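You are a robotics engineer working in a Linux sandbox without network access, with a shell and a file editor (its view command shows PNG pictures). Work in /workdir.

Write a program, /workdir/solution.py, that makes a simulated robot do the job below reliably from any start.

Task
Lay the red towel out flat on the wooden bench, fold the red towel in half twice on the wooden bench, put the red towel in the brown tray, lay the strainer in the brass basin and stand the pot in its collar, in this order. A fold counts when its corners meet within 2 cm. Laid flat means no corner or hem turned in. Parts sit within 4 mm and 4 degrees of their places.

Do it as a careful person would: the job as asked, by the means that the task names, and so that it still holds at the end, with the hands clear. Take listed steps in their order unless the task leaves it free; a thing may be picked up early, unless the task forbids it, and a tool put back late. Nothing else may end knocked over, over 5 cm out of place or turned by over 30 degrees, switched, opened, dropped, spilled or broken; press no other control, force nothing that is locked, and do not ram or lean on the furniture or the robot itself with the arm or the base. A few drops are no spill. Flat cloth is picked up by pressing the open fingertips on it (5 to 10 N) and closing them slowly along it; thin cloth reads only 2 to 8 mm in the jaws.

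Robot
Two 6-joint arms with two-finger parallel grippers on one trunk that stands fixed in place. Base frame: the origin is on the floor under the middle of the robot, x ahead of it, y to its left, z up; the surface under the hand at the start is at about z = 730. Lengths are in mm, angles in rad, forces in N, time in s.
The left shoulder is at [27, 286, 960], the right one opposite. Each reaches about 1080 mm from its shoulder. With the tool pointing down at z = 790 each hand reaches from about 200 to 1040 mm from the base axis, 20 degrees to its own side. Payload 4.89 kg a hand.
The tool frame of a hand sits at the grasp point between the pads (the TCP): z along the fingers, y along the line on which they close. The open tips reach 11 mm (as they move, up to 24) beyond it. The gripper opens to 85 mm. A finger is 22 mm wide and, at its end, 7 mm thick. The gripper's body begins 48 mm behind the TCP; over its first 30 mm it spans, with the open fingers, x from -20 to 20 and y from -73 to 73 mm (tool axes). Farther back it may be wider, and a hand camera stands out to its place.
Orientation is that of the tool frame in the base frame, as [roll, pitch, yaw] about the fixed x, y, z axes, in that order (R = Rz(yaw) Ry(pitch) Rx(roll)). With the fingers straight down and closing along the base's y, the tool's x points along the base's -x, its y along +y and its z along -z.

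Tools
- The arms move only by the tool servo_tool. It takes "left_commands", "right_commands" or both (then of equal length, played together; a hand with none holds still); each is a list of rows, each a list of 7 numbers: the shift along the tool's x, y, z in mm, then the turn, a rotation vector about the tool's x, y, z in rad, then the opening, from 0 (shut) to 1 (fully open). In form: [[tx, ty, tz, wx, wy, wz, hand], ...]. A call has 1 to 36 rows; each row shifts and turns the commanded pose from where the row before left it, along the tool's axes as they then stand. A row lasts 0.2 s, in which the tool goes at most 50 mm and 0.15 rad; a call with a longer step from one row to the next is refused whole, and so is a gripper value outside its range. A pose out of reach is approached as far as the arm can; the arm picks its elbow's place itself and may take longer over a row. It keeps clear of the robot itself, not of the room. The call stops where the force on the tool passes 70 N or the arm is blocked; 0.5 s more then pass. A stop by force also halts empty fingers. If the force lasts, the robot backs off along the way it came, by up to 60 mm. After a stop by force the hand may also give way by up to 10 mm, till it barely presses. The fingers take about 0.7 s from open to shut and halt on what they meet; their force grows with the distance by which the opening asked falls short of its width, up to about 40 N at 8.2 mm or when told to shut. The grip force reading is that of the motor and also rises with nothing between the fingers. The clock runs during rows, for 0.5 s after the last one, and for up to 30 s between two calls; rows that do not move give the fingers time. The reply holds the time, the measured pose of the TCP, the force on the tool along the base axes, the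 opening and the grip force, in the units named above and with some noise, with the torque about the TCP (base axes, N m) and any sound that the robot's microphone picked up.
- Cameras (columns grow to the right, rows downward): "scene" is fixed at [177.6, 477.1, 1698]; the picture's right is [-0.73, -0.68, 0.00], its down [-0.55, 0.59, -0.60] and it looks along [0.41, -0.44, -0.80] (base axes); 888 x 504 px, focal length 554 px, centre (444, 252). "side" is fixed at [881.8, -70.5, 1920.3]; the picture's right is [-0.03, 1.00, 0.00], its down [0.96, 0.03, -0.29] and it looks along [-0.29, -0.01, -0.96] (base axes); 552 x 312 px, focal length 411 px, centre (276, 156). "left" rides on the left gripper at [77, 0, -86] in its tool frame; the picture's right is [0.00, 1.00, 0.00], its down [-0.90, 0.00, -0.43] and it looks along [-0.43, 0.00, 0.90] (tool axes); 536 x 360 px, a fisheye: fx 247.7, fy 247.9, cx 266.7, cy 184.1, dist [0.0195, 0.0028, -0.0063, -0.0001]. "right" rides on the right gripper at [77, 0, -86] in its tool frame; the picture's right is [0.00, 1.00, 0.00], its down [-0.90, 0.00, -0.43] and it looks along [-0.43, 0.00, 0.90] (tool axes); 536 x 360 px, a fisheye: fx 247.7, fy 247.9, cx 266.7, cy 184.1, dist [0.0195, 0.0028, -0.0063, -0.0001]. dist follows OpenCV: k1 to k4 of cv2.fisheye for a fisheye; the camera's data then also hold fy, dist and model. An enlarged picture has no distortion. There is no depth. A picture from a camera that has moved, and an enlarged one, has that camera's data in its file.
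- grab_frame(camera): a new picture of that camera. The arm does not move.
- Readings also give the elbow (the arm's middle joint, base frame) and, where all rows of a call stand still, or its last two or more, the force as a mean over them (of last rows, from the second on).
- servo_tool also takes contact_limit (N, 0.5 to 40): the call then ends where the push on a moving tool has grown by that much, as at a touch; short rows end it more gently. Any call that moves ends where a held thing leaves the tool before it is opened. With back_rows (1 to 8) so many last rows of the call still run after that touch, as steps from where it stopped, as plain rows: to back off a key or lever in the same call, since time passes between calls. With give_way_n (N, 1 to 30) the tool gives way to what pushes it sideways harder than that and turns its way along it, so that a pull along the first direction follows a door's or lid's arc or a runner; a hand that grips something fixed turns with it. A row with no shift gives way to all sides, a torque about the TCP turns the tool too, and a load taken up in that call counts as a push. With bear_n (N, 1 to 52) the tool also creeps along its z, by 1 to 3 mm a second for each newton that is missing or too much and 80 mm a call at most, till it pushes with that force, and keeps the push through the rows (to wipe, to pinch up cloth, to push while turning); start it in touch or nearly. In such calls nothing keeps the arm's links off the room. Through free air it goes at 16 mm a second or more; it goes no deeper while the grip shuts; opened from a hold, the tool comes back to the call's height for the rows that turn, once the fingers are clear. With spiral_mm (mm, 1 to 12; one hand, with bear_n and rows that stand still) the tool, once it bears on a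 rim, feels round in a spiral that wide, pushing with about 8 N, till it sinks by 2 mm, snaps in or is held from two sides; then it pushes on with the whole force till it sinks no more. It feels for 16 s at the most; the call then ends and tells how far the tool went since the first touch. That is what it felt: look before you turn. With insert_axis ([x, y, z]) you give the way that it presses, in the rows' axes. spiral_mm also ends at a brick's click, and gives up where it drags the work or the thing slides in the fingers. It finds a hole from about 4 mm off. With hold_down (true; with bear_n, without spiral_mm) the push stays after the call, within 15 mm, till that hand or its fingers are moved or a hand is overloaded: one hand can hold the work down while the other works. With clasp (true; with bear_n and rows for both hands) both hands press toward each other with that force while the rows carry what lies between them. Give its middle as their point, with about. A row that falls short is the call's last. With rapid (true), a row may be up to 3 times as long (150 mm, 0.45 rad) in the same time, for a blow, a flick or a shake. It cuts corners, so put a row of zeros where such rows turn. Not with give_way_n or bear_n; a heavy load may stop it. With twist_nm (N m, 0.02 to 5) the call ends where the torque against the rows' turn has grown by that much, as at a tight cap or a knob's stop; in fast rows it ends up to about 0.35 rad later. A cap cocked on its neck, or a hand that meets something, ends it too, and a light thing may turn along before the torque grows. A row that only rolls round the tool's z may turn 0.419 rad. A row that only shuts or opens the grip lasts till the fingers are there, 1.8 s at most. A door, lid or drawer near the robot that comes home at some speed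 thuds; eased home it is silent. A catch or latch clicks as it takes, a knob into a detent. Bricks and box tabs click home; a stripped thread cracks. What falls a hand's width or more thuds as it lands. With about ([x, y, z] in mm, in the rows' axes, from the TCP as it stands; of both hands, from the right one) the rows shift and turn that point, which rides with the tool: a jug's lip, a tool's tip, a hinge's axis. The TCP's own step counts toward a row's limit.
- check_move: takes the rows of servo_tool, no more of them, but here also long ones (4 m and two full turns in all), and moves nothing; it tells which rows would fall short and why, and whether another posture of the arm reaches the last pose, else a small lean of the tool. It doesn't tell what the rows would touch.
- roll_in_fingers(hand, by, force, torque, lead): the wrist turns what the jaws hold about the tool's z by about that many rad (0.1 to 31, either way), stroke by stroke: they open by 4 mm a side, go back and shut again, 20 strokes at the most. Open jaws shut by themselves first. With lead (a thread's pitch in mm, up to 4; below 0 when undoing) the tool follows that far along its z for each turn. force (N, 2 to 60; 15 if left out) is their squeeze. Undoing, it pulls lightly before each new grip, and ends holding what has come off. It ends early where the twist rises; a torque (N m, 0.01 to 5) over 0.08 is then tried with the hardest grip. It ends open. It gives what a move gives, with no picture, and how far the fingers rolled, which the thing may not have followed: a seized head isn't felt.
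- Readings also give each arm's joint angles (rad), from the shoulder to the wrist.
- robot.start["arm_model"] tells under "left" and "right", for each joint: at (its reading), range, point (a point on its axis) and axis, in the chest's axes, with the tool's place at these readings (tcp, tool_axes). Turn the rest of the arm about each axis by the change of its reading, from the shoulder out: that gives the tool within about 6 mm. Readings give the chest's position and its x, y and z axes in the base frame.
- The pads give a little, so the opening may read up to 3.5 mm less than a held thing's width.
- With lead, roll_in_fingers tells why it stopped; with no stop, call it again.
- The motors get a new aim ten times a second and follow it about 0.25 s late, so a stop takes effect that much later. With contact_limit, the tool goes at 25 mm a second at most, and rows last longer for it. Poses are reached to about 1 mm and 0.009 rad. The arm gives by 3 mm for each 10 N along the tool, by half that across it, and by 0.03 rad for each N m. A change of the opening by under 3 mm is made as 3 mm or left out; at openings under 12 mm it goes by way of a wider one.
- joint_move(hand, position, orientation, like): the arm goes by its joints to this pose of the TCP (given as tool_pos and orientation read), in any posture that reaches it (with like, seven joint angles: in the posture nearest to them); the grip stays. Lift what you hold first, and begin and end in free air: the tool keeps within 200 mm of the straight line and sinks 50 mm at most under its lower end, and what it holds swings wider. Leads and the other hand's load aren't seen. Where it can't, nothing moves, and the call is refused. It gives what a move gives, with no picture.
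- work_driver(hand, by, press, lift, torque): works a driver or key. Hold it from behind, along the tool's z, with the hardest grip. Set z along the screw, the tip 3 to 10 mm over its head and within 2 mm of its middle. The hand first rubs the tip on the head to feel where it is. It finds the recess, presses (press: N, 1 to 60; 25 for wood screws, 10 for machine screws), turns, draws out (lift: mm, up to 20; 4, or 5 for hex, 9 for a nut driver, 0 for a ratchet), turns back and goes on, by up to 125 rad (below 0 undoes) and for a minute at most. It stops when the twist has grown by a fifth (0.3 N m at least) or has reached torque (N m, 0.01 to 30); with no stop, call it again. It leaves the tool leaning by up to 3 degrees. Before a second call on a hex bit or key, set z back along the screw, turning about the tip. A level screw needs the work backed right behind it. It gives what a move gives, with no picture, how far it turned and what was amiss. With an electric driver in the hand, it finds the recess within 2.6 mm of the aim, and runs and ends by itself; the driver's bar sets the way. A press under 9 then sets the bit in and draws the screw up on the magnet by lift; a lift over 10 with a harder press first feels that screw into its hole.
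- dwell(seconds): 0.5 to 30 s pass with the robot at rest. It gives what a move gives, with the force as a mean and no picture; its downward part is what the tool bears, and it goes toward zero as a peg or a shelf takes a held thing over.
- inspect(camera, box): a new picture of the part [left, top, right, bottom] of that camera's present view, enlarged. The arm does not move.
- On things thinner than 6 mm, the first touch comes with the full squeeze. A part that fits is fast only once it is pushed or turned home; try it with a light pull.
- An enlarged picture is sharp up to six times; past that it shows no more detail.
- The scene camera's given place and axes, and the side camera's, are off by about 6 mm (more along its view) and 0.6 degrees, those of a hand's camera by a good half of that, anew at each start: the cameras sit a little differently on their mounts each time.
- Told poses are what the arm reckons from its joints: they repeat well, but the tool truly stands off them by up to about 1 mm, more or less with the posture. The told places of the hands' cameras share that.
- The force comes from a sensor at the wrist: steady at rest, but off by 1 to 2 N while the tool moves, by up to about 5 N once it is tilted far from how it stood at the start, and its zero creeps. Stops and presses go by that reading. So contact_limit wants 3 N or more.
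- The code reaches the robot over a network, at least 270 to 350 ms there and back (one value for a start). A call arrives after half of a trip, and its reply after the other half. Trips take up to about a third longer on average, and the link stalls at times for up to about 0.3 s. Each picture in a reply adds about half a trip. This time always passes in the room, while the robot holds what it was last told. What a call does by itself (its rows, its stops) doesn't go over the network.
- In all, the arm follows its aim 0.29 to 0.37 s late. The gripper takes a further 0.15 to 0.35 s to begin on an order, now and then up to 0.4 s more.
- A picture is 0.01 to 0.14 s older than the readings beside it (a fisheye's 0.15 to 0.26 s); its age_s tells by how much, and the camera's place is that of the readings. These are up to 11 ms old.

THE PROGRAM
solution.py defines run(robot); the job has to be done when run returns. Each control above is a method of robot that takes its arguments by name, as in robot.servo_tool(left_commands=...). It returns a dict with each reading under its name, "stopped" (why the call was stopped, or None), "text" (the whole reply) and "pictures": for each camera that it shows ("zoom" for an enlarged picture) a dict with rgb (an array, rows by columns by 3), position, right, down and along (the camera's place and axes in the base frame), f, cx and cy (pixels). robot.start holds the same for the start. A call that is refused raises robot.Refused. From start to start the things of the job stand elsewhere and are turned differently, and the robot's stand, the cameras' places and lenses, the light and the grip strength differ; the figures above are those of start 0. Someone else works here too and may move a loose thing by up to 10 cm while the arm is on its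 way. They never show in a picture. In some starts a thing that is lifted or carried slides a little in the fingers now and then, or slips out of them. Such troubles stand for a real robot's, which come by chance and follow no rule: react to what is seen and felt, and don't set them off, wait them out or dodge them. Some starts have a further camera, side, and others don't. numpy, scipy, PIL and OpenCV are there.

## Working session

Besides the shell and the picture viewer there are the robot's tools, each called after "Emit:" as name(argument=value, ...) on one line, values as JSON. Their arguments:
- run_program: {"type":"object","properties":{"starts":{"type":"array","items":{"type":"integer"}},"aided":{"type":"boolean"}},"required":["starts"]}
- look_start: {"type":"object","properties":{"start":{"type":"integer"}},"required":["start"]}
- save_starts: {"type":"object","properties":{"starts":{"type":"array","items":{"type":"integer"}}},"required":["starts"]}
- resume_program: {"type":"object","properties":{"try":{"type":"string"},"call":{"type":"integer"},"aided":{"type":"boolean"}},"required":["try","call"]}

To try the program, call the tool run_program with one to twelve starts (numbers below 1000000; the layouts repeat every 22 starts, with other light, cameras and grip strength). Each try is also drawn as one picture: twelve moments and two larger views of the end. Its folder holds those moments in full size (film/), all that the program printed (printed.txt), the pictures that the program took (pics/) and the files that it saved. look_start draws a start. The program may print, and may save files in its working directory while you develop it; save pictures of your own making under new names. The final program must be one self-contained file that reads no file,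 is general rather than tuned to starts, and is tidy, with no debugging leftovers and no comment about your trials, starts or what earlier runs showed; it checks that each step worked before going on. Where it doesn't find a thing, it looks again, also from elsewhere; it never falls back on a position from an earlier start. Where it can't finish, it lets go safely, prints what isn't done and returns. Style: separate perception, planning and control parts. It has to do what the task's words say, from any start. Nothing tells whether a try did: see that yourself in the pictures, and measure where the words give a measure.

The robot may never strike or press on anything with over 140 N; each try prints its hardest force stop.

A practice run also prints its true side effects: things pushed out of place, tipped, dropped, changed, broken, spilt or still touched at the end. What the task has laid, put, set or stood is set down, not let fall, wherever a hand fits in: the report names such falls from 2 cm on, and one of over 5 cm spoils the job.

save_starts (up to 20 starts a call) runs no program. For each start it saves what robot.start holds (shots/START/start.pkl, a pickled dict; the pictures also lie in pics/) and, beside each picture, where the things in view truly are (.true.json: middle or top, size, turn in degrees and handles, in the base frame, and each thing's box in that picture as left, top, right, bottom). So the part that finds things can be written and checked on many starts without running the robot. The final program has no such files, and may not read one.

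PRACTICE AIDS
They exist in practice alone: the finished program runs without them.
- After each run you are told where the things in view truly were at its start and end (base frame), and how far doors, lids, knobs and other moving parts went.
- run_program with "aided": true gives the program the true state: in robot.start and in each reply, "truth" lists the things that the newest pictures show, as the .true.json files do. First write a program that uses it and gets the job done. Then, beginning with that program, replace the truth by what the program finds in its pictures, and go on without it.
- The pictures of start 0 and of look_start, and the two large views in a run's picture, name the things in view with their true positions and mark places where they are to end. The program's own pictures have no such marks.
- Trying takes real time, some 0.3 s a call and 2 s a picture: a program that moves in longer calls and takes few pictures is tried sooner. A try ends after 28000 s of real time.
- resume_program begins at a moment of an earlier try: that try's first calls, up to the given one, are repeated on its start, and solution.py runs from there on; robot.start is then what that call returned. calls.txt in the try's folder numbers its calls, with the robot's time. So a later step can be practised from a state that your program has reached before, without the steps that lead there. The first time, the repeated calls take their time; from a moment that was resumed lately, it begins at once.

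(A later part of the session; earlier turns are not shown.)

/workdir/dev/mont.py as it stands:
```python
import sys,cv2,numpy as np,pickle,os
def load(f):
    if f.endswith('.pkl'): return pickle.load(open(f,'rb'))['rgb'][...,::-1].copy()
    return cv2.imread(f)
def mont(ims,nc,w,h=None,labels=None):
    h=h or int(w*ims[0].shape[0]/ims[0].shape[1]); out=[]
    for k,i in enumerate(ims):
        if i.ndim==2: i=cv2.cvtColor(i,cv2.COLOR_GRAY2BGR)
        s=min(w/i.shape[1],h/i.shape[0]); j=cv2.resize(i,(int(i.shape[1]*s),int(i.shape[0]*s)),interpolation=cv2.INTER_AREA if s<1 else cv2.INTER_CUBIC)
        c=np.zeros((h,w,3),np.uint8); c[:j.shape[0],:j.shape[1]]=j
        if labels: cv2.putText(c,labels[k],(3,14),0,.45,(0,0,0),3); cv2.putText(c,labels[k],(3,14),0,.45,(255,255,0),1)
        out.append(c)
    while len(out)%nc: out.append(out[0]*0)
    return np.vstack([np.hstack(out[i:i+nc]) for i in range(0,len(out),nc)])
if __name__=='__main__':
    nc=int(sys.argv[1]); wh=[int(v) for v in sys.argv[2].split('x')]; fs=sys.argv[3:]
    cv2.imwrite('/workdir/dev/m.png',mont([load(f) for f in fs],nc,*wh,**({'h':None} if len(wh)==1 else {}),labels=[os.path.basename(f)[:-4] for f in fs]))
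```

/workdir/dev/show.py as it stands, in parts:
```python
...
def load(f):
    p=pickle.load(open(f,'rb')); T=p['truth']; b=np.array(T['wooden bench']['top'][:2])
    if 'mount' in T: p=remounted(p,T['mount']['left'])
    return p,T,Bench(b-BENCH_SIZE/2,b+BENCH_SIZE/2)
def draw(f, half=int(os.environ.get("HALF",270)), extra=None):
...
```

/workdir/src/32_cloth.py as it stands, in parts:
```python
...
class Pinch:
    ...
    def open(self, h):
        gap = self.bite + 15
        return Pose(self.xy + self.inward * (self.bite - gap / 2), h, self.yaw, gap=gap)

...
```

Emit:
resume_program(try="048_start132", call=94, aided=true)

```text
start 132: the program ran to its end; ended at 339 s after 17 calls; force stops 0; side effects: none; picture: runs/054_start132/film.png
truly, at the start (base frame, mm): red towel middle [654.0, 334.0, 752.0], its own corners [[706.0, 233.0, 731.0], [629.0, 354.0, 731.0], [566.0, 313.0, 731.0], [742.0, 354.0, 731.0]], 20% lying open; wooden bench top [728.0, -120.0, 730.0], turned 90.0 degrees; towel tray top [451.0, -402.0, 735.0], turned -88.0 degrees; brass basin middle [680.0, -301.0, 755.0], turned -90.0 degrees; brass strainer middle [707.0, -528.0, 744.0], turned 36.0 degrees; brass water pot middle [827.0, -356.0, 783.0], turned 158.0 degrees; reed mat middle [728.0, -385.0, 732.0], turned -90.0 degrees; brown tray middle [451.0, -402.0, 741.0], turned -88.0 degrees
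truly, at the end (base frame, mm): red towel middle [454.0, -390.0, 742.0], its own corners [[517.0, -487.0, 746.0], [524.0, -490.0, 736.0], [502.0, -480.0, 769.0], [529.0, -476.0, 757.0]], 25% lying open; wooden bench top [728.0, -120.0, 730.0], turned 90.0 degrees; towel tray top [451.0, -402.0, 735.0], turned -88.0 degrees; brass basin middle [680.0, -301.0, 755.0], turned -90.0 degrees; brass strainer middle [707.0, -528.0, 744.0], turned 36.0 degrees; brass water pot middle [827.0, -356.0, 783.0], turned 158.0 degrees; brown tray middle [451.0, -402.0, 741.0], turned -88.0 degrees
[5.3, 7.6]
took [ 727 -144  731] [[7, -1, 2], [6, 8, 16], [-9, 8, 22]]
hang [ 438 -492  818] [[21, -1, -3], [34, 12, -1], [38, 8, 17]]
end [ 524 -490  736] [[-7, 3, 10], [5, 14, 21], [-22, 10, 33]]
False
```

```bash
cd /workdir; python3 - <<'E'
exec(open('/workdir/dev/show.py').read().split("if __name__")[0])
ims=[]
for r in ('053','054'):
    f=glob.glob(f'runs/{r}*/p004*.pkl')[0]; ims.append(draw(f,170)[0]); ims.append(pickle.load(open(glob.glob(f'runs/{r}*/p005*.pkl')[0],'rb'))['rgb'][60:460,250:700,::-1].copy())
cv2.imwrite('dev/m.png',mont(ims,4,450))
E
```

```text
(no output)
```

View /workdir/dev/m.png

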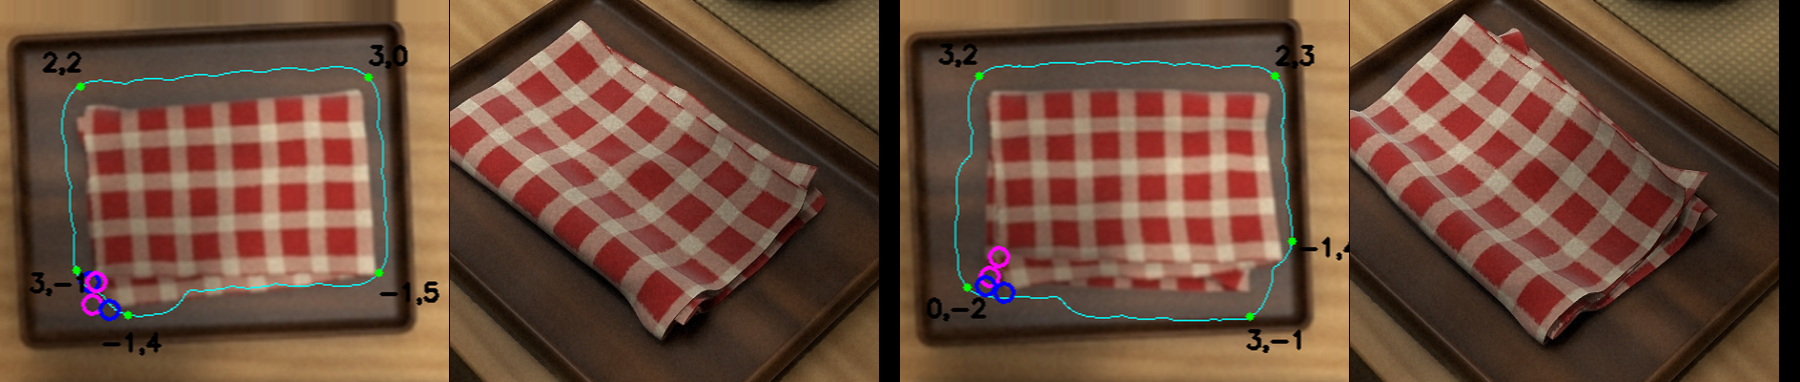

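```bash
cd /workdir && wc -l src/* && cat src/10_geometry.py src/20_maps.py src/21_bench.py
```

```text
  118 src/10_geometry.py
   98 src/20_maps.py
   49 src/21_bench.py
  214 src/22_towel.py
  168 src/24_brass.py
   86 src/30_reach.py
  258 src/32_cloth.py
   85 src/34_stack.py
   98 src/40_control.py
   31 src/42_eyes.py
   47 src/44_scene.py
  194 src/50_towel.py
  153 src/60_brass.py
    9 src/70_run.py
 1608 total
"""Lay the towel flat, fold it twice, put it in the tray, then stack the basin, strainer and pot.

The parts, in order: geometry, perception, planning, control, the job.
Lengths are in mm and angles in rad; a height named h is counted from the bench top.
"""
from dataclasses import dataclass, replace
from functools import partial
from itertools import combinations, permutations, product

import cv2
import numpy as np
from scipy import ndimage, optimize
from scipy.spatial.transform import Rotation

BENCH_Z = 730.0
BENCH_SIZE = np.array([820.0, 1220.0])
LONG, SHORT = 400.0, 300.0

HANDS = ('left', 'right')
SIDE = {'left': 1, 'right': -1}
OTHER = {'left': 'right', 'right': 'left'}
FULL_GAP = 85.0
CAMERA_IN_TOOL = np.array([77.0, 0.0, -86.0])
TOOL_DOWN = np.diag([-1.0, 1.0, -1.0])


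class Trouble(Exception):
    """A step did not go as planned."""


# ---------------------------------------------------------------------------
# Geometry
# ---------------------------------------------------------------------------

def unit(v):
    v = np.asarray(v, float)
    return v / np.maximum(np.linalg.norm(v, axis=-1, keepdims=True), 1e-9)


def dist(a, b):
    return float(np.linalg.norm(np.subtract(a, b)))


def perp(v):
    return np.array([-v[1], v[0]])


def heading(v):
    return float(np.arctan2(v[1], v[0]))


def direction(angle):
    return np.stack([np.cos(angle), np.sin(angle)], -1)


def wrap(angle, period=2 * np.pi):
    return (angle + period / 2) % period - period / 2


def facing(v, toward):
    """v or its opposite, whichever agrees with toward."""
    return v if v @ toward >= 0 else -v


def swing(lean):
    """The rotation that swings a hanging axis toward the level vector lean, by its length."""
    return Rotation.from_rotvec([lean[1], -lean[0], 0]).as_matrix()


def tip_length(gap):
    """How far the fingertips reach beyond the tool's centre point at this opening."""
    return float(np.interp(gap, [20, 30, 40, 50, 60, 70, 85], [24, 23.2, 22.3, 20.8, 18.7, 16.1, 10.8]))


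@dataclass(frozen=True)
class Pose:
    """A hand, placed by the point between its fingertips. At yaw 0 it closes along y."""
    xy: np.ndarray
    h: float
    yaw: float = 0.0
    lean: tuple = (0.0, 0.0)
    gap: float = FULL_GAP
    squeeze: bool = False

    def but(self, **changes):
        return replace(self, **changes)

    def vector(self):
        return np.array([*self.xy, self.h, self.yaw, *self.lean, self.gap], float)

    def toward(self, goal, share):
        v = self.vector() + share * (goal.vector() - self.vector())
        return Pose(v[:2], v[2], v[3], v[4:6], v[6], goal.squeeze)

    def axes(self):
        return swing(self.lean) @ Rotation.from_euler('z', self.yaw).as_matrix() @ TOOL_DOWN

    def with_axes(self, axes):
        lean = unit(axes[:2, 2]) * np.arccos(np.clip(-axes[2, 2], -1, 1))
        yaw = heading((swing(-lean) @ axes @ TOOL_DOWN)[:2, 0])
        return self.but(yaw=self.yaw + wrap(yaw - self.yaw), lean=lean)

    def tipped(self, lean):
        return self.with_axes(swing(lean) @ self.axes())

    def shifted(self, by):
        return self.but(xy=self.xy + by[:2], h=self.h + by[2])

    def backed(self, by):
        return self.shifted(-by * self.axes()[:, 2])

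    def tcp(self):
        return np.array([*self.xy, BENCH_Z + self.h]) - tip_length(self.gap) * self.axes()[:, 2]

    def camera(self):
        return self.tcp() + self.axes() @ CAMERA_IN_TOOL


# ---------------------------------------------------------------------------
# Perception: pictures and maps
# ---------------------------------------------------------------------------

def project(picture, points):
    """Column and row of base-frame points in a picture."""
    ray = np.asarray(points, float) - picture['position']
    x, y, z = (ray @ picture[axis] for axis in ('right', 'down', 'along'))
    if picture.get('model') == 'fisheye':
        radius = np.hypot(x, y) + 1e-9
        angle = np.arctan2(radius, z)
        scale = angle * np.polyval([*picture['dist'][::-1], 1], np.minimum(angle, 1.5) ** 2) / radius
    else:
        scale = 1 / np.maximum(z, 1e-3)
    return np.stack([picture['cx'] + picture['f'] * scale * x,
                     picture['cy'] + picture.get('fy', picture['f']) * scale * y], -1)


def remounted(picture, mount):
    """The picture with its camera shifted and turned, both in the camera's own axes."""
    axes = np.array([picture['right'], picture['down'], picture['along']]).T
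    right, down, along = (axes @ Rotation.from_rotvec(mount[3:]).as_matrix()).T
    return dict(picture, position=picture['position'] + axes @ mount[:3], right=right, down=down, along=along)


def clear_of_fingers(picture, pose):
    """The pixels of a hand camera's picture that its own gripper does not hide."""
    clear = np.ones(picture['rgb'].shape[:2], np.uint8)
    pad, tip = pose.gap / 2, tip_length(pose.gap)
    for box in (((-14, pad - 3, tip + 3), (14, pad + 11, tip - 22)),
                ((-16, pad - 3, tip - 16), (16, pad + 20, tip - 45)),
                ((-23, pad - 9, tip - 38), (23, pad + 36, -45)),
                ((-23, 0, -45), (23, 75, -60))):
        points = np.stack(np.meshgrid(*np.linspace(*box, 4).T), -1).reshape(-1, 3)
        for side in (1, -1):
            pixels = project(picture, pose.tcp() + points * [1, side, 1] @ pose.axes().T)
            cv2.fillConvexPoly(clear, cv2.convexHull(np.clip(pixels, -2e4, 2e4).astype(np.int32)), 0)
    return clear


def sees(picture, pixels):
    clear = picture.get('clear', np.ones(picture['rgb'].shape[:2], np.uint8))
    return ndimage.map_coordinates(clear, np.moveaxis(pixels[..., ::-1], -1, 0), order=0) > 0


def circle(xy, radius, h=0.0, count=16):
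    return at_height(xy + radius * direction(np.linspace(0, 2 * np.pi, count, endpoint=False)), h)


def at_height(xy, h):
    xy = np.asarray(xy, float)
    return np.concatenate([xy, np.full_like(xy[..., :1], BENCH_Z + h)], -1)


def colour_layers(rgb, blur=1.0):
    """Brightness, redness and yellowness as logarithms, so that the light only shifts them."""
    log = np.log(cv2.GaussianBlur(rgb.astype(np.float32), (0, 0), blur) + 4)
    return log[..., 1], log[..., 0] - log[..., 1], log[..., 1] - log[..., 2]


class Map:
    """A picture redrawn as a level plane at height h: rows run along x, columns along y."""

    def __init__(self, picture, low, high, res=1.0, h=2.0):
        self.low, self.res = np.array(low, float), res
        self.xy = np.stack(np.meshgrid(*(np.arange(a, b, res) for a, b in zip(low, high)), indexing='ij'), -1)
        pixel = project(picture, at_height(self.xy, h)).astype(np.float32)
        self.seen = sees(picture, pixel)
        self.rgb = cv2.remap(picture['rgb'], pixel, None, cv2.INTER_LINEAR, borderMode=cv2.BORDER_REPLICATE)
        self.light, self.red, self.yellow = colour_layers(self.rgb)

    def place(self, cell):
        return self.low + np.asarray(cell, float) * self.res

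    def sample(self, layer, xy):
        cell = np.moveaxis((np.asarray(xy) - self.low) / self.res, -1, 0)
        return ndimage.map_coordinates(layer, cell, order=1, mode='nearest')

    def morph(self, mask, operation, radius):
        size = 2 * int(round(radius / self.res)) + 1
        disc = cv2.getStructuringElement(cv2.MORPH_ELLIPSE, (size, size))
        return cv2.morphologyEx(mask.astype(np.uint8), operation, disc) > 0

    def wood(self):
        """Brightness, redness and yellowness of the bench top, which fills most of the map."""
        bare = self.seen & (self.yellow > np.percentile(self.yellow[self.seen], 75) - 0.1)
        return [np.median(layer[bare]) for layer in (self.light, self.red, self.yellow)]

    def best_match(self, mask, clearance):
        """How well, up to 1, and where a shape fits the mask. clearance tells how far points are outside it."""
        steps = np.arange(-200, 201, self.res)
        outside = clearance(np.stack(np.meshgrid(steps, steps, indexing='ij'), -1))
        body, rim, round_it = outside < 0, abs(outside + 6) < 6, abs(outside - 7) < 6
        kernel = 0.25 * body / body.sum() + 0.25 * rim / rim.sum() - 0.5 * round_it / round_it.sum()
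        score = cv2.filter2D((2 * mask.astype(np.float32) - 1) * self.seen, -1, kernel, borderType=cv2.BORDER_CONSTANT)
        return score.max(), self.place(np.unravel_index(np.argmax(score), score.shape))


# ---------------------------------------------------------------------------
# Perception: the bench and the tray
# ---------------------------------------------------------------------------

@dataclass
class Bench:
    low: np.ndarray
    high: np.ndarray


def find_bench(picture):
    """The bench by its near left corner: wood within it, floor beyond. None if that is not in view."""
    view = Map(picture, picture['position'][:2] - 400, picture['position'][:2] + 400, res=4.0, h=0.0)
    warmth = view.red + view.yellow + 0.3 * view.light
    levels = np.percentile(warmth[view.seen], [15, 90])
    wood = np.sign(warmth - levels.mean()) * view.seen
    within = np.cumsum(np.cumsum(wood[::-1], 0)[::-1], 1)
    cell = np.unravel_index(np.argmax(within), within.shape)
    if 2 * within[cell] - wood.sum() < 0.6 * view.seen.sum() or not 5 < min(cell) <= max(cell) < len(wood) - 5:
        return None
    low = view.place(cell) + [10, -10 - BENCH_SIZE[1]]
    return Bench(low, low + BENCH_SIZE)


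@dataclass
class Tray:
    xy: np.ndarray
    yaw: float
    SIZE = np.array([230.0, 290.0])
    RIM = 22.0

    def axes(self):
        return direction(self.yaw + np.array([0, np.pi / 2]))

    def clearance(self, xy):
        """How far these points are outside the tray."""
        return (abs((xy - self.xy) @ self.axes().T) - self.SIZE / 2).max(-1)


def find_tray(picture, bench):
    view = Map(picture, bench.low - 30, bench.high, res=2.0, h=Tray.RIM)
    light, _, yellow = view.wood()
    dark = (light - view.light) + 3 * (yellow - view.yellow) > 0.9
    matches = {yaw: view.best_match(dark, Tray(np.zeros(2), yaw).clearance) for yaw in np.arange(-0.8, 0.8, 0.02)}
    yaw = max(matches, key=lambda yaw: matches[yaw][0])
    score, xy = matches[yaw]
    return Tray(xy, yaw) if score > 0.5 else None
```

```bash
cd /workdir && cat src/22_towel.py
```

```text
# ---------------------------------------------------------------------------
# Perception: the towel
# ---------------------------------------------------------------------------

def towel_mask(view):
    """The red checks and the pale stripes round them, or None where there are none."""
    light, red, yellow = view.wood()
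    checks = view.morph(view.seen & (view.red > red + 0.42) & (view.yellow < yellow - 0.17), cv2.MORPH_OPEN, 2)
    stripes = view.morph(checks, cv2.MORPH_CLOSE, 12) & ~checks
    if checks.sum() * view.res ** 2 < 1000 or not stripes.any():
        return None
    unlike_wood = yellow - view.yellow + 0.3 * np.maximum(view.red - red - 0.1, 0)
    lit = view.light + view.red > light + red - 1.2
    mask = (unlike_wood > 0.6 * np.median(unlike_wood[stripes])) & lit & view.seen
    mask = checks | (mask & view.morph(checks, cv2.MORPH_DILATE, 24))
    mask = view.morph(view.morph(mask, cv2.MORPH_OPEN, 1), cv2.MORPH_CLOSE, 2)
    labels, count = ndimage.label(view.morph(ndimage.binary_fill_holes(mask), cv2.MORPH_OPEN, 2))
    return labels == 1 + np.argmax(ndimage.sum(checks, labels, range(1, count + 1)))


@dataclass(eq=False)
class Tip:
    """A point of the outline that juts out. hems: how well each of its sides follows the weave."""
    index: int
    xy: np.ndarray
    sides: np.ndarray
    hems: np.ndarray

    @property
    def inward(self):
        return unit(self.sides.sum(0))

    @property
    def angle(self):
        return float(np.arccos(np.clip(self.sides[0] @ self.sides[1], -1, 1)))

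    @property
    def cornerness(self):
        return float(self.hems.mean() * np.exp(-((self.angle - np.pi / 2) / 0.45) ** 2))


class Towel:
    """The towel as seen from above. The outline has a point for each mm."""

    def __init__(self, view, mask):
        self.view, self.mask = view, mask
        self.share = mask.sum() * view.res ** 2 / (LONG * SHORT)
        self.middle = view.xy[mask].mean(0)
        self.whole = not (mask & ~ndimage.binary_erosion(view.seen, iterations=3, border_value=1)).any()
        rings = cv2.findContours(mask.astype(np.uint8), cv2.RETR_EXTERNAL, cv2.CHAIN_APPROX_NONE)[0]
        ring = ndimage.gaussian_filter1d(view.place(max(rings, key=len)[:, 0, ::-1]), 1.5, axis=0, mode='wrap')
        ring = np.vstack([ring, ring[:1]])
        run = np.r_[0, np.cumsum(np.linalg.norm(np.diff(ring, axis=0), axis=1))]
        self.outline = np.stack([np.interp(np.arange(0, run[-1]), run, axis) for axis in ring.T], 1)
        along_x, along_y = np.gradient(view.red)
        slope = (along_x + 1j * along_y) * view.morph(mask, cv2.MORPH_ERODE, 3)
        self.contrast = np.abs(slope) ** 2
        self.weave = self.contrast * np.exp(4j * np.angle(slope))
        self.tips = self.find_tips()

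    def follows_weave(self, points, way):
        """1 where the checks at these points run along way or across it, -1 where on the bias."""
        weave = self.view.sample(self.weave, points).sum() / (self.view.sample(self.contrast, points).sum() + 1e-9)
        return float((weave * np.exp(-4j * heading(way))).real)

    def axes(self):
        """The two ways in which the checks run, the one nearer to x first."""
        return direction(np.angle(self.weave.sum()) / 4 + np.array([0, np.pi / 2]))

    def diagonals(self):
        """The ways out to the corners of an oblong outline, by [low or high end] of each of the axes."""
        return unit(np.array(list(product((-1, 1), repeat=2))) @ self.axes()).reshape(2, 2, 2)

    def corners(self):
        reach = self.diagonals() @ self.outline.T
        weights = np.exp(2 * (reach - reach.max(-1, keepdims=True)))
        return weights @ self.outline / weights.sum(-1, keepdims=True)

    def find_tips(self):
        ring = self.outline @ [1, 1j]
        bend = np.mean([np.angle((np.roll(ring, -k) - ring) * np.conj(ring - np.roll(ring, k))) for k in (12, 28)], 0)
        tips = []
        for index in np.flatnonzero((bend == ndimage.maximum_filter1d(bend, 41, mode='wrap')) & (bend > 0.5)):
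            sides, hems = [], []
            for sign in (-1, 1):
                points = self.outline[(index + sign * np.arange(5, 40)) % len(ring)]
                way = unit(points[-8:].mean(0) - points[:8].mean(0))
                sides.append(way)
                hems.append(self.follows_weave(points[:, None] + np.outer(np.arange(4, 18), sign * perp(way)), way))
            tips.append(Tip(index, self.outline[index], np.array(sides), np.array(hems)))
        return tips


class Checks:
    """The grid of checks that fits the towel's upper face; it may bend like a polynomial of this degree."""
    PITCH = 33.5

    def __init__(self, towel, degree):
        self.towel, view = towel, towel.view
        self.xy, self.red, body, self.inner = (layer[::3, ::3] for layer in (
            view.xy, view.red, *(view.morph(towel.mask, cv2.MORPH_ERODE, rim) for rim in (3, 1 + 7 * degree))))
        self.counts, self.strength = map(np.array, zip(*(self.count(way, degree) for way in towel.axes())))
        redness = np.cos(2 * np.pi * self.counts).min(0)
        checks, stripes = body & (redness > 0.45), body & (redness < -0.45)
        is_red = self.red > (np.median(self.red[checks]) + np.percentile(self.red[stripes], 70)) / 2
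        self.sure, self.amiss = checks | stripes, (checks & ~is_red) | (stripes & is_red)

    def count(self, way, degree):
        """The running number of checks along way, and how strongly the picture shows them."""
        inner, turn = self.inner, 2j * np.pi
        red = (self.red - self.red[inner].mean()) * inner
        x, y = np.moveaxis((self.xy - self.towel.middle) / 200, -1, 0)
        warps = np.stack([x ** i * y ** j for i in range(degree + 1) for j in range(degree + 1 - i)][1:], -1)
        count = self.xy @ way / self.PITCH
        wave = ndimage.gaussian_filter(red * np.exp(-turn * count), 5) * inner
        steps = np.concatenate([(np.roll(wave, 1, axis) * wave.conj())[inner] for axis in (0, 1)])
        terms = np.concatenate([(np.roll(warps, 1, axis) - warps)[inner] for axis in (0, 1)])
        fit = np.linalg.lstsq(terms * abs(steps)[:, None], np.angle(steps) * abs(steps), rcond=None)[0]
        count += warps @ fit / (2 * np.pi)
        wave = red * np.exp(-turn * count)
        ripple = np.angle(ndimage.gaussian_filter(wave, 7) / wave.sum()) if degree > 1 else 0
        return count + (np.angle(wave.sum()) + ripple) / (2 * np.pi), abs(wave.sum()) / abs(red).sum()

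    def at(self, xy):
        view = self.towel.view
        return np.array([view.sample(counts, view.low + (xy - view.low) / 3) for counts in self.counts])

    def disorder(self, xy=(0, 0), radius=np.inf):
        """The share of the face, within radius of xy, that breaks the grid: another layer shows there."""
        near = np.linalg.norm(self.xy - xy, axis=-1) < radius
        return self.amiss[near].sum() / (self.sure[near].sum() + 1)


@dataclass
class Flap:
    """A place of the outline beyond which depth mm of cloth are missing: turned in, over or under."""
    xy: np.ndarray
    outward: np.ndarray
    depth: float


class Sheet:
    """A towel that lies mostly open. Counting its checks tells which part of the cloth each outline point is."""
    CHECKS = np.array([8.82, 12.32])
    HEM_PHASE = np.array([0.28, 0.19])
    SIZE = CHECKS * Checks.PITCH
    CORNERS = SIZE * [[0, 0], [0, 1], [1, 1], [1, 0]]

    def __init__(self, towel):
        self.towel, self.checks = towel, Checks(towel, 3)
        counts = self.checks.at(towel.outline)
        short_first = np.argsort(np.ptp(counts, axis=1))
        self.axes = towel.axes()[short_first]
        self.cloth = Checks.PITCH * np.stack(list(map(self.from_hem, counts[short_first], self.CHECKS, self.HEM_PHASE)), 1)
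        self.regular = self.checks.strength.min() > 0.33 and all(np.ptp(self.cloth, axis=0) < self.SIZE + 35)
        self.flaps = self.find_flaps()
        self.missing = sum(flap.depth for flap in self.flaps)
        self.worst = max((flap.depth for flap in self.flaps), default=0.0)

    @staticmethod
    def from_hem(counts, total, phase):
        """The counts from the place where the first hem must be, whichever way round the pattern lies."""
        hems = (np.floor(counts.min()) + np.arange(-5, 4)[:, None] + [phase, -(phase + total) % 1]).reshape(-1, 1)
        beyond = np.maximum(hems - counts, counts - hems - total)
        on_hem = np.maximum((abs(beyond) < 0.07).sum(1) - 60, 0)
        off_centre = abs(hems[:, 0] + total / 2 - counts.mean())
        return counts - hems[np.argmax(on_hem - (beyond > 0.12).sum(1) - off_centre)]

    def flap_at(self, place):
        """The cloth that is missing between the outline and this place on the towel's rim."""
        nearest = np.argmin(np.linalg.norm(self.cloth - place, axis=1))
        depth = -cv2.pointPolygonTest(self.cloth.astype(np.float32), tuple(map(float, place)), True)
        normal = np.trunc(2.001 * (place / self.SIZE - 0.5))
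        outward = unit(max(depth, 0) * unit(place - self.cloth[nearest]) + 6 * normal)
        rounding = np.interp(np.linalg.norm(self.CORNERS - place, axis=1).min(), [0, 25], [5, 0])
        return Flap(self.towel.outline[nearest], outward @ self.axes, depth - rounding)

    def find_flaps(self):
        rim = np.vstack([np.linspace(self.CORNERS[k - 1], self.CORNERS[k], 30, endpoint=False) for k in range(4)])
        flaps = []
        for flap in sorted(map(self.flap_at, rim), key=lambda flap: -flap.depth):
            if flap.depth > 7.5 and all(dist(flap.xy, other.xy) > max(45, other.depth) for other in flaps):
                flaps.append(flap)
        return flaps

    def flaps_on_top(self):
        """Those that break the grid of checks, and those at the near hem, where the hands let go."""
        return [flap for flap in self.flaps
                if flap.outward[0] < -0.3 or self.checks.disorder(flap.xy, flap.depth + 12) > 0.06]


def read_sheet(towel):
    sheet = Sheet(towel) if towel.share > 0.72 else None
    return sheet if sheet and sheet.regular else None


def is_folded(towel, times):
    """Whether the towel has the size that so many folds give it, and one even layer on top."""
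    size = np.sort(np.ptp(towel.outline @ towel.axes().T, axis=0)) - sorted([LONG / 2, SHORT / times])
    return all(abs(size - 10) < 20) and towel.share * 2 ** times > 0.9 and Checks(towel, 1).disorder() < 0.04 * times


def corner_heights(from_left, from_right):
    """How high the corners stand, by two views that are as far apart along y as they are high."""
    shift = (from_right.corners() - from_left.corners())[..., 1]
    return shift - shift.min()


def find_towel(picture, bench, res=1.0):
    view = Map(picture, bench.low + 3, bench.high - 3, res)
    mask = towel_mask(view) if view.seen.any() else None
    return None if mask is None else Towel(view, mask)
```

```bash
cd /workdir && cat src/30_reach.py src/32_cloth.py
```

```text
# ---------------------------------------------------------------------------
# Planning: reach
# ---------------------------------------------------------------------------

def arm_base(hand):
    return np.array([60.0, 420.0 * SIDE[hand], 960.0])


def wrist_frame(hand, pose):
    """The wrist as seen from the arm's base, the way the arm points, and the wrist's middle axis."""
    along = pose.axes()[:, 2]
    wrist = pose.tcp() - 242 * along - arm_base(hand)
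    out = direction(heading(wrist) + SIDE[hand] * np.arcsin(min(1.0, 134 / np.hypot(*wrist[:2]))))
    return wrist, out, unit(np.cross(along, [*perp(out), 0]))


def wrist_place(hand, pose):
    """How far out and how far up from the shoulder the forearm must end for this pose."""
    wrist, out, middle_axis = wrist_frame(hand, pose)
    end = wrist - 100 * middle_axis
    return end[:2] @ out, end[2]


def wrist_roll(hand, pose):
    """The angle of the arm's last joint."""
    _, out, middle_axis = wrist_frame(hand, pose)
    x, y, _ = middle_axis @ pose.axes()
    rough = pose.yaw - heading(out)
    return rough + wrap(np.arctan2(-y, -x) - rough)


def stretch(hand, pose):
    return float(np.hypot(*wrist_place(hand, pose)))


def overreach(hand, pose):
    """1 where the pose is too far for the arm, -1 where it is too near, else 0."""
    return int(stretch(hand, pose) > 805) - int(wrist_place(hand, pose)[0] < 170)


def too_far(hand, xy):
    """By how many mm the upright hand falls short of this place on the bench."""
    return max(0.0, stretch(hand, Pose(xy, 0.0)) - 790)


def meets_shelf(pose, bench):
    """Whether the wrist would be as high and as far back as the shelf over the bench."""
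    wrist = pose.tcp() - 242 * pose.axes()[:, 2]
    return bench is not None and wrist[2] > BENCH_Z + 610 and wrist[0] > bench.low[0] + 485


def within_reach(hand, pose, bench):
    """The same fingertip place, with the hand leant as little as brings it into reach."""
    out = unit(pose.xy - arm_base(hand)[:2])
    for _ in range(25):
        excess = int(meets_shelf(pose, bench)) or overreach(hand, pose)
        if not excess:
            break
        pose = pose.tipped(0.05 * excess * out)
    roll = wrist_roll(hand, pose)
    return pose.but(yaw=pose.yaw + np.clip(roll, -2.9, 2.9) - roll)


def easy_yaw(hand, xy):
    """The yaw at which the wrist's last joint is in the middle of its range."""
    out = xy - arm_base(hand)[:2]
    return heading(out) + SIDE[hand] * 134 / np.linalg.norm(out)


def yaw_for(closing, near=0.0):
    """The yaw nearest to near at which the fingers close along this line."""
    return near + wrap(heading(closing) - np.pi / 2 - near, np.pi)


def untwisted(hand, poses):
    """The poses of one grip, all turned by the same half turns, so that the last joint has most room."""
    choices = [[pose.but(yaw=pose.yaw + turns * np.pi) for pose in poses] for turns in range(-2, 3)]
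    return min(choices, key=lambda choice: max(abs(wrist_roll(hand, pose)) for pose in choice))


def eye_pose(xy, height, yaw=0.0, slant=0.0, lean=-0.12):
    """A pose whose camera is this high and sees xy that far ahead of straight down, past the fingers."""
    pose = Pose(np.zeros(2), 0.0, yaw, lean * direction(yaw))
    return pose.shifted(at_height(xy - height * np.tan(slant) * direction(yaw), height) - pose.camera())


# ---------------------------------------------------------------------------
# Planning: the towel
# ---------------------------------------------------------------------------

TRAIL = 0.6
DIAGONAL = 425.0
STEPS = 40


@dataclass
class Leg:
    """A straight move of one or both hands, in rows of at most step mm, and no fewer than rows."""
    goals: dict
    step: float = 44.0
    rows: int = 1


def alter(poses, **changes):
    return {hand: pose.but(**changes) for hand, pose in poses.items()}


@dataclass(frozen=True)
class Pinch:
    """One finger stands on the cloth, bite mm inward of xy; the other sweeps the edge up to it."""
    xy: np.ndarray
    inward: np.ndarray
    bite: float = 42.0
    yaw: float = 0.0

    def turned(self, near):
        return replace(self, yaw=yaw_for(self.inward, near))

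    def open(self, h):
        gap = self.bite + 15
        return Pose(self.xy + self.inward * (self.bite - gap / 2), h, self.yaw, gap=gap)

    def shut(self, h):
        return Pose(self.xy + self.inward * self.bite, h, self.yaw, gap=0.0)


def letting_go(poses):
    poses = alter(poses, gap=24.0)
    return [Leg(poses, rows=3), Leg({hand: pose.backed(70) for hand, pose in poses.items()})]


def work_spot(bench, tray, parts):
    """Where both hands reach the open towel, well to the left of everything else."""
    taken = max(tray.xy[1] + tray.SIZE[1] / 2, *(part.xy[1] + part.radius for part in parts))
    return np.array([max(bench.low[0] + 230, 580), min(max(taken + 290, 40), bench.high[1] - 240)])


def too_far_for_both(ends):
    return min(too_far('left', a.xy) + too_far('right', b.xy) for a, b in permutations(ends))


def best_hem(towel, tips):
    """The two tips most likely to be the ends of one hem, a long one if possible, or None."""
    ends = far_ends(tips)
    axis = ends[1].xy - ends[0].xy
    scores = {}
    for tip, other in permutations(tips, 2):
        a, b = tip.xy, other.xy
        if not 250 < dist(a, b) < 435 or too_far_for_both((tip, other)):
            continue
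        band = np.linspace(a, b, 100)[:, None] + np.outer(np.arange(-25, 26, 2), perp(unit(b - a)))
        weave = towel.follows_weave(band, b - a)
        aside = abs((a - b) @ perp(unit(axis)))
        beside_diagonal = (np.linalg.norm(axis) > DIAGONAL and other in ends and aside > 125
                           and min(dist(a, end.xy) for end in ends) > 200)
        if beside_diagonal or (tip.cornerness > 0.35 and weave > 0.3):
            scores[tip, other] = (tip.cornerness + 0.7 * other.cornerness + 0.5 * weave + 0.5 * beside_diagonal
                                  - abs(dist(a, b) - LONG) / 300)
    return max(scores, key=scores.get, default=None)


def far_ends(tips):
    return max(combinations(tips, 2), key=lambda pair: dist(pair[0].xy, pair[1].xy))


def fetching(towel, scene):
    """A pinch on the towel's face, as far as can be from the tray's rim and from the brass parts."""
    places = towel.view.xy[towel.view.morph(towel.mask, cv2.MORPH_ERODE, 15)]
    room = np.min([abs(scene.tray.clearance(places)), *(part.clearance(places) for part in scene.parts.values())], 0)
    return Pinch(places[np.argmax(np.minimum(room, 70) - places[:, 0] / 100)] - [12, 0], np.array([1.0, 0.0])).turned(-0.5)


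def trail_path(hand, spot):
    """Hang the towel from one hand and draw it out along the bench; its tail is then a corner."""
    way = np.array([0.0, SIDE[hand]])
    top = Pose(spot - 300 * way, 520, 0.0, -way, 0.0)
    return [Leg({hand: top}), Leg({hand: top}, rows=2),
            Leg({hand: top.but(xy=spot - 200 * way, h=440)}, step=30),
            Leg({hand: top.but(xy=spot + 245 * way, h=12, lean=-TRAIL * way)}, step=35)]


class Spread:
    """Hang the towel between both hands, swing it out and lay it down toward the robot."""

    def __init__(self, pinches, spot, middle):
        self.spot = spot
        turned_over = perp(unit(pinches[0].xy + pinches[1].xy - 2 * middle))

        def cost(pair):
            left, right = (pinch.xy for pinch in pair)
            return (right - left) @ (0.2 * turned_over + [0, 1]) + 20 * (too_far('left', left) + too_far('right', right))

        given = dict(zip(HANDS, min(permutations(pinches), key=cost)))
        turn = wrap(np.pi / 2 - heading(given['left'].xy - given['right'].xy))
        self.pinches, self.hanging, self.landing = {}, {}, {}
        for hand, pinch in given.items():
            link = unit(given[OTHER[hand]].xy - pinch.xy)
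            twist = turn + wrap(heading(facing(perp(link), pinch.inward)) - heading(pinch.inward))
            slant = -SIDE[hand] * np.clip(np.arcsin(pinch.inward @ link), 0, 1.0)
            yaw, xy = yaw_for(pinch.inward), spot + [-120, 170 * SIDE[hand]]
            taking, self.hanging[hand], self.landing[hand] = untwisted(hand, [
                Pose(pinch.xy, 0.0, yaw), Pose(xy + [350, 0], 330, yaw + twist, (0.0, 0.8 * slant), 0.0),
                Pose(xy, 0.0, yaw + twist + slant, TRAIL * direction(slant), 0.0)])
            self.pinches[hand] = replace(pinch, yaw=taking.yaw)

    def both(self, poses, x, h, span):
        return {hand: pose.but(xy=self.spot + [x, SIDE[hand] * span / 2], h=h) for hand, pose in poses.items()}

    def raised(self):
        span = dist(*(pinch.shut(0).xy for pinch in self.pinches.values()))
        return Leg(self.both(self.hanging, 60, 340, max(span - 30, 200)))

    def stretched(self):
        return Leg(self.both(self.hanging, 60, 340, 525), step=4)

    def fling(self, span):
        """The legs that get ready, the quick ones that swing the free hem out, and those that lay the held one down."""
        drop = np.clip(LONG * SHORT / (span + 55) - 38, 225, 360)
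        x = 10 - drop / 2
        ready = self.both(self.hanging, x + drop - 195, drop + 70, span)
        return ([Leg(ready), Leg(ready, rows=3)],
                [Leg(self.both(self.hanging, x + drop + ahead, drop + up, span), step)
                 for ahead, up, step in ((-135, 70, 31), (75, 40, 72), (-85, -110, 75))],
                [Leg(self.both(self.landing, x + 25, 22, span), step=30), Leg(self.both(self.landing, x, 10, span), step=20)])


@dataclass
class Stroke:
    """One finger stands on the cloth; the other slides outward and back as the hand opens to these gaps.
    rise is the slope by which it goes more lightly."""
    stand: np.ndarray
    outward: np.ndarray
    gaps: np.ndarray
    rise: float = 0.0

    def ends(self):
        return self.stand + np.outer([0, max(self.gaps)], self.outward)

    def legs(self, hand):
        yaw = yaw_for(self.outward, easy_yaw(hand, self.stand))

        def at(gap, h):
            half = gap / 2 + 7
            lean = max(0.35 / half + half / 4000, self.rise)
            return {hand: Pose(self.stand + self.outward * gap / 2, h + half * lean, yaw, self.outward * lean, gap)}

        return [Leg(at(0, 45), rows=4), Leg(at(0, 12)), Leg(at(0, -1), step=6), *(Leg(at(gap, -1)) for gap in self.gaps),
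                Leg(at(self.gaps[-1], -1)), Leg(at(self.gaps[-1], 45))]


def sweeping(stand, outward, rise=0.0):
    """The stroke that sweeps out a flap that lies on top."""
    return Stroke(stand, outward, np.linspace(14, 76, 10), rise)


def uncurling(corner, outward):
    """The stroke that presses down a corner that stands up, bends it the other way and lays it out again."""
    return Stroke(corner - 49 * outward, outward, np.r_[14:47:6, 46, 46, 40:3:-6, 4, 4, 14:71:8])


def hem_to_turn(sheet):
    """Pinches at the ends of the hem by which an open towel is best laid down anew."""
    corners = list(map(sheet.flap_at, sheet.CORNERS))

    def cost(k):
        ends = corners[k - 1], corners[k]
        return sum(max(end.depth, 27) - end.xy[0] / 25 for end in ends) + 45 * (k % 2 == 0) + 20 * too_far_for_both(ends)

    best = min(range(4), key=cost)
    return [Pinch(end.xy, unit(unit(np.sign(sheet.axes @ (sheet.towel.middle - end.xy)) @ sheet.axes) - 0.3 * end.outward))
            for end in (corners[best - 1], corners[best])]


class Fold:
    """Carry two corners over in an arc and lay them on the two that face them."""

    def __init__(self, corners, goals, layers):
        self.pinches, self.ends, self.strokes = {}, {}, []
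        way = self.way = unit((goals - corners).sum(0))
        for k, hand in enumerate(HANDS):
            hem = unit(corners[1 - k] - corners[k])
            # The second fold pushes the inner layer out, so the first one lays it that much aside.
            goal = goals[k] + 8 * hem + (4 * way + 8 * facing(hem, np.array([1, 0])) if layers == 1 else -3 * way)
            pinch = self.pinches[hand] = Pinch(corners[k] + 8 * hem, way, 40 + 2 * layers).turned(heading(hem + [1.2, 0]))
            self.ends[hand] = Pose(goal - pinch.bite * way, 5 + 5 * layers, pinch.yaw, -TRAIL * way, 0.0)
            self.strokes.append(sweeping(goal + 4 * hem - 72 * way, way, 0.035 * layers))

    def poses(self, share):
        poses = {}
        for hand, pinch in self.pinches.items():
            start, end = pinch.shut(0), self.ends[hand]
            pose = start.toward(end, 0.3 - 0.3 * np.cos(np.pi * share) + 0.4 * share)
            poses[hand] = pose.but(h=pose.h + 0.42 * dist(start.xy, end.xy) * np.sin(np.pi * share),
                                   lean=end.lean * max(0, 2 * share - 1))
        return poses

    def legs(self, count=12):
        return [Leg(self.poses((k + 1) / count)) for k in range(count)]

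    def strain(self):
        """How far an arm must stretch; the pinch, which has to be upright, counts for more."""
        return max(stretch(hand, pose.but(lean=(0, 0))) + extra
                   for share, extra in ((0, 40), (1, 0)) for hand, pose in self.poses(share).items())


def ways_to_fold(towel, layers):
    """The ways of halving the towel, the easiest first: to either side, and the next time away from the robot."""
    corners = towel.corners()
    hems = (corners.swapaxes(0, 1), corners.swapaxes(0, 1)[::-1]) if layers == 1 else (corners,)
    return sorted((Fold(*ends[:, ::left], layers) for ends in hems for left in (1, -1)), key=Fold.strain)


class Stowing:
    """Lift the folded towel by both ends of its spine, and lay it in the tray with its open side first."""
    BITE = 56.0
    AWAY = 1

    def __init__(self, packet):
        spine, open_side = packet.corners()[:, ::-1]
        self.way, self.width = perp(unit(spine[1] - spine[0])), dist(spine.mean(0), open_side.mean(0))
        self.start, self.span, self.drop = spine.mean(0), max(dist(*spine) - 36, 172), self.width - self.BITE
        self.pinches = {hand: Pinch(pose.xy, self.way, self.BITE, pose.yaw)
                        for hand, pose in self.both(self.start, self.way, 0).items()}

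    def both(self, xy, way, h, lean=0.0):
        return {hand: Pose(xy + side * self.span / 2 * perp(way), h, heading(way) - side * np.pi / 2, lean * way, 0.0)
                for hand, side in SIDE.items()}

    def over(self, tray, ahead, h):
        way = tray.axes()[0]
        return self.both(tray.xy + self.AWAY * (ahead - self.width / 2) * way + 15 * perp(way), way, h, -0.2 - 0.1 * self.AWAY)

    def carried(self, tray):
        drop, start = self.drop, self.start + self.BITE * self.way
        return [Leg(self.both(start + 0.25 * drop * self.way, self.way, 0.6 * drop), step=15),
                Leg(self.both(start + 0.6 * drop * self.way, self.way, drop + 95), step=15),
                Leg(self.over(tray, self.width / 2, drop + 95), step=25, rows=3)]

    def laid(self, tray):
        drop, over = self.drop, partial(self.over, tray)
        return [Leg(over(-35, drop + 65), step=20), Leg(over(-45, drop + 25), step=12), Leg(over(-5, drop - 15), step=10),
                Leg(over(drop - 35, 30), step=12), Leg(over(drop + 12, 20), step=8)]
```

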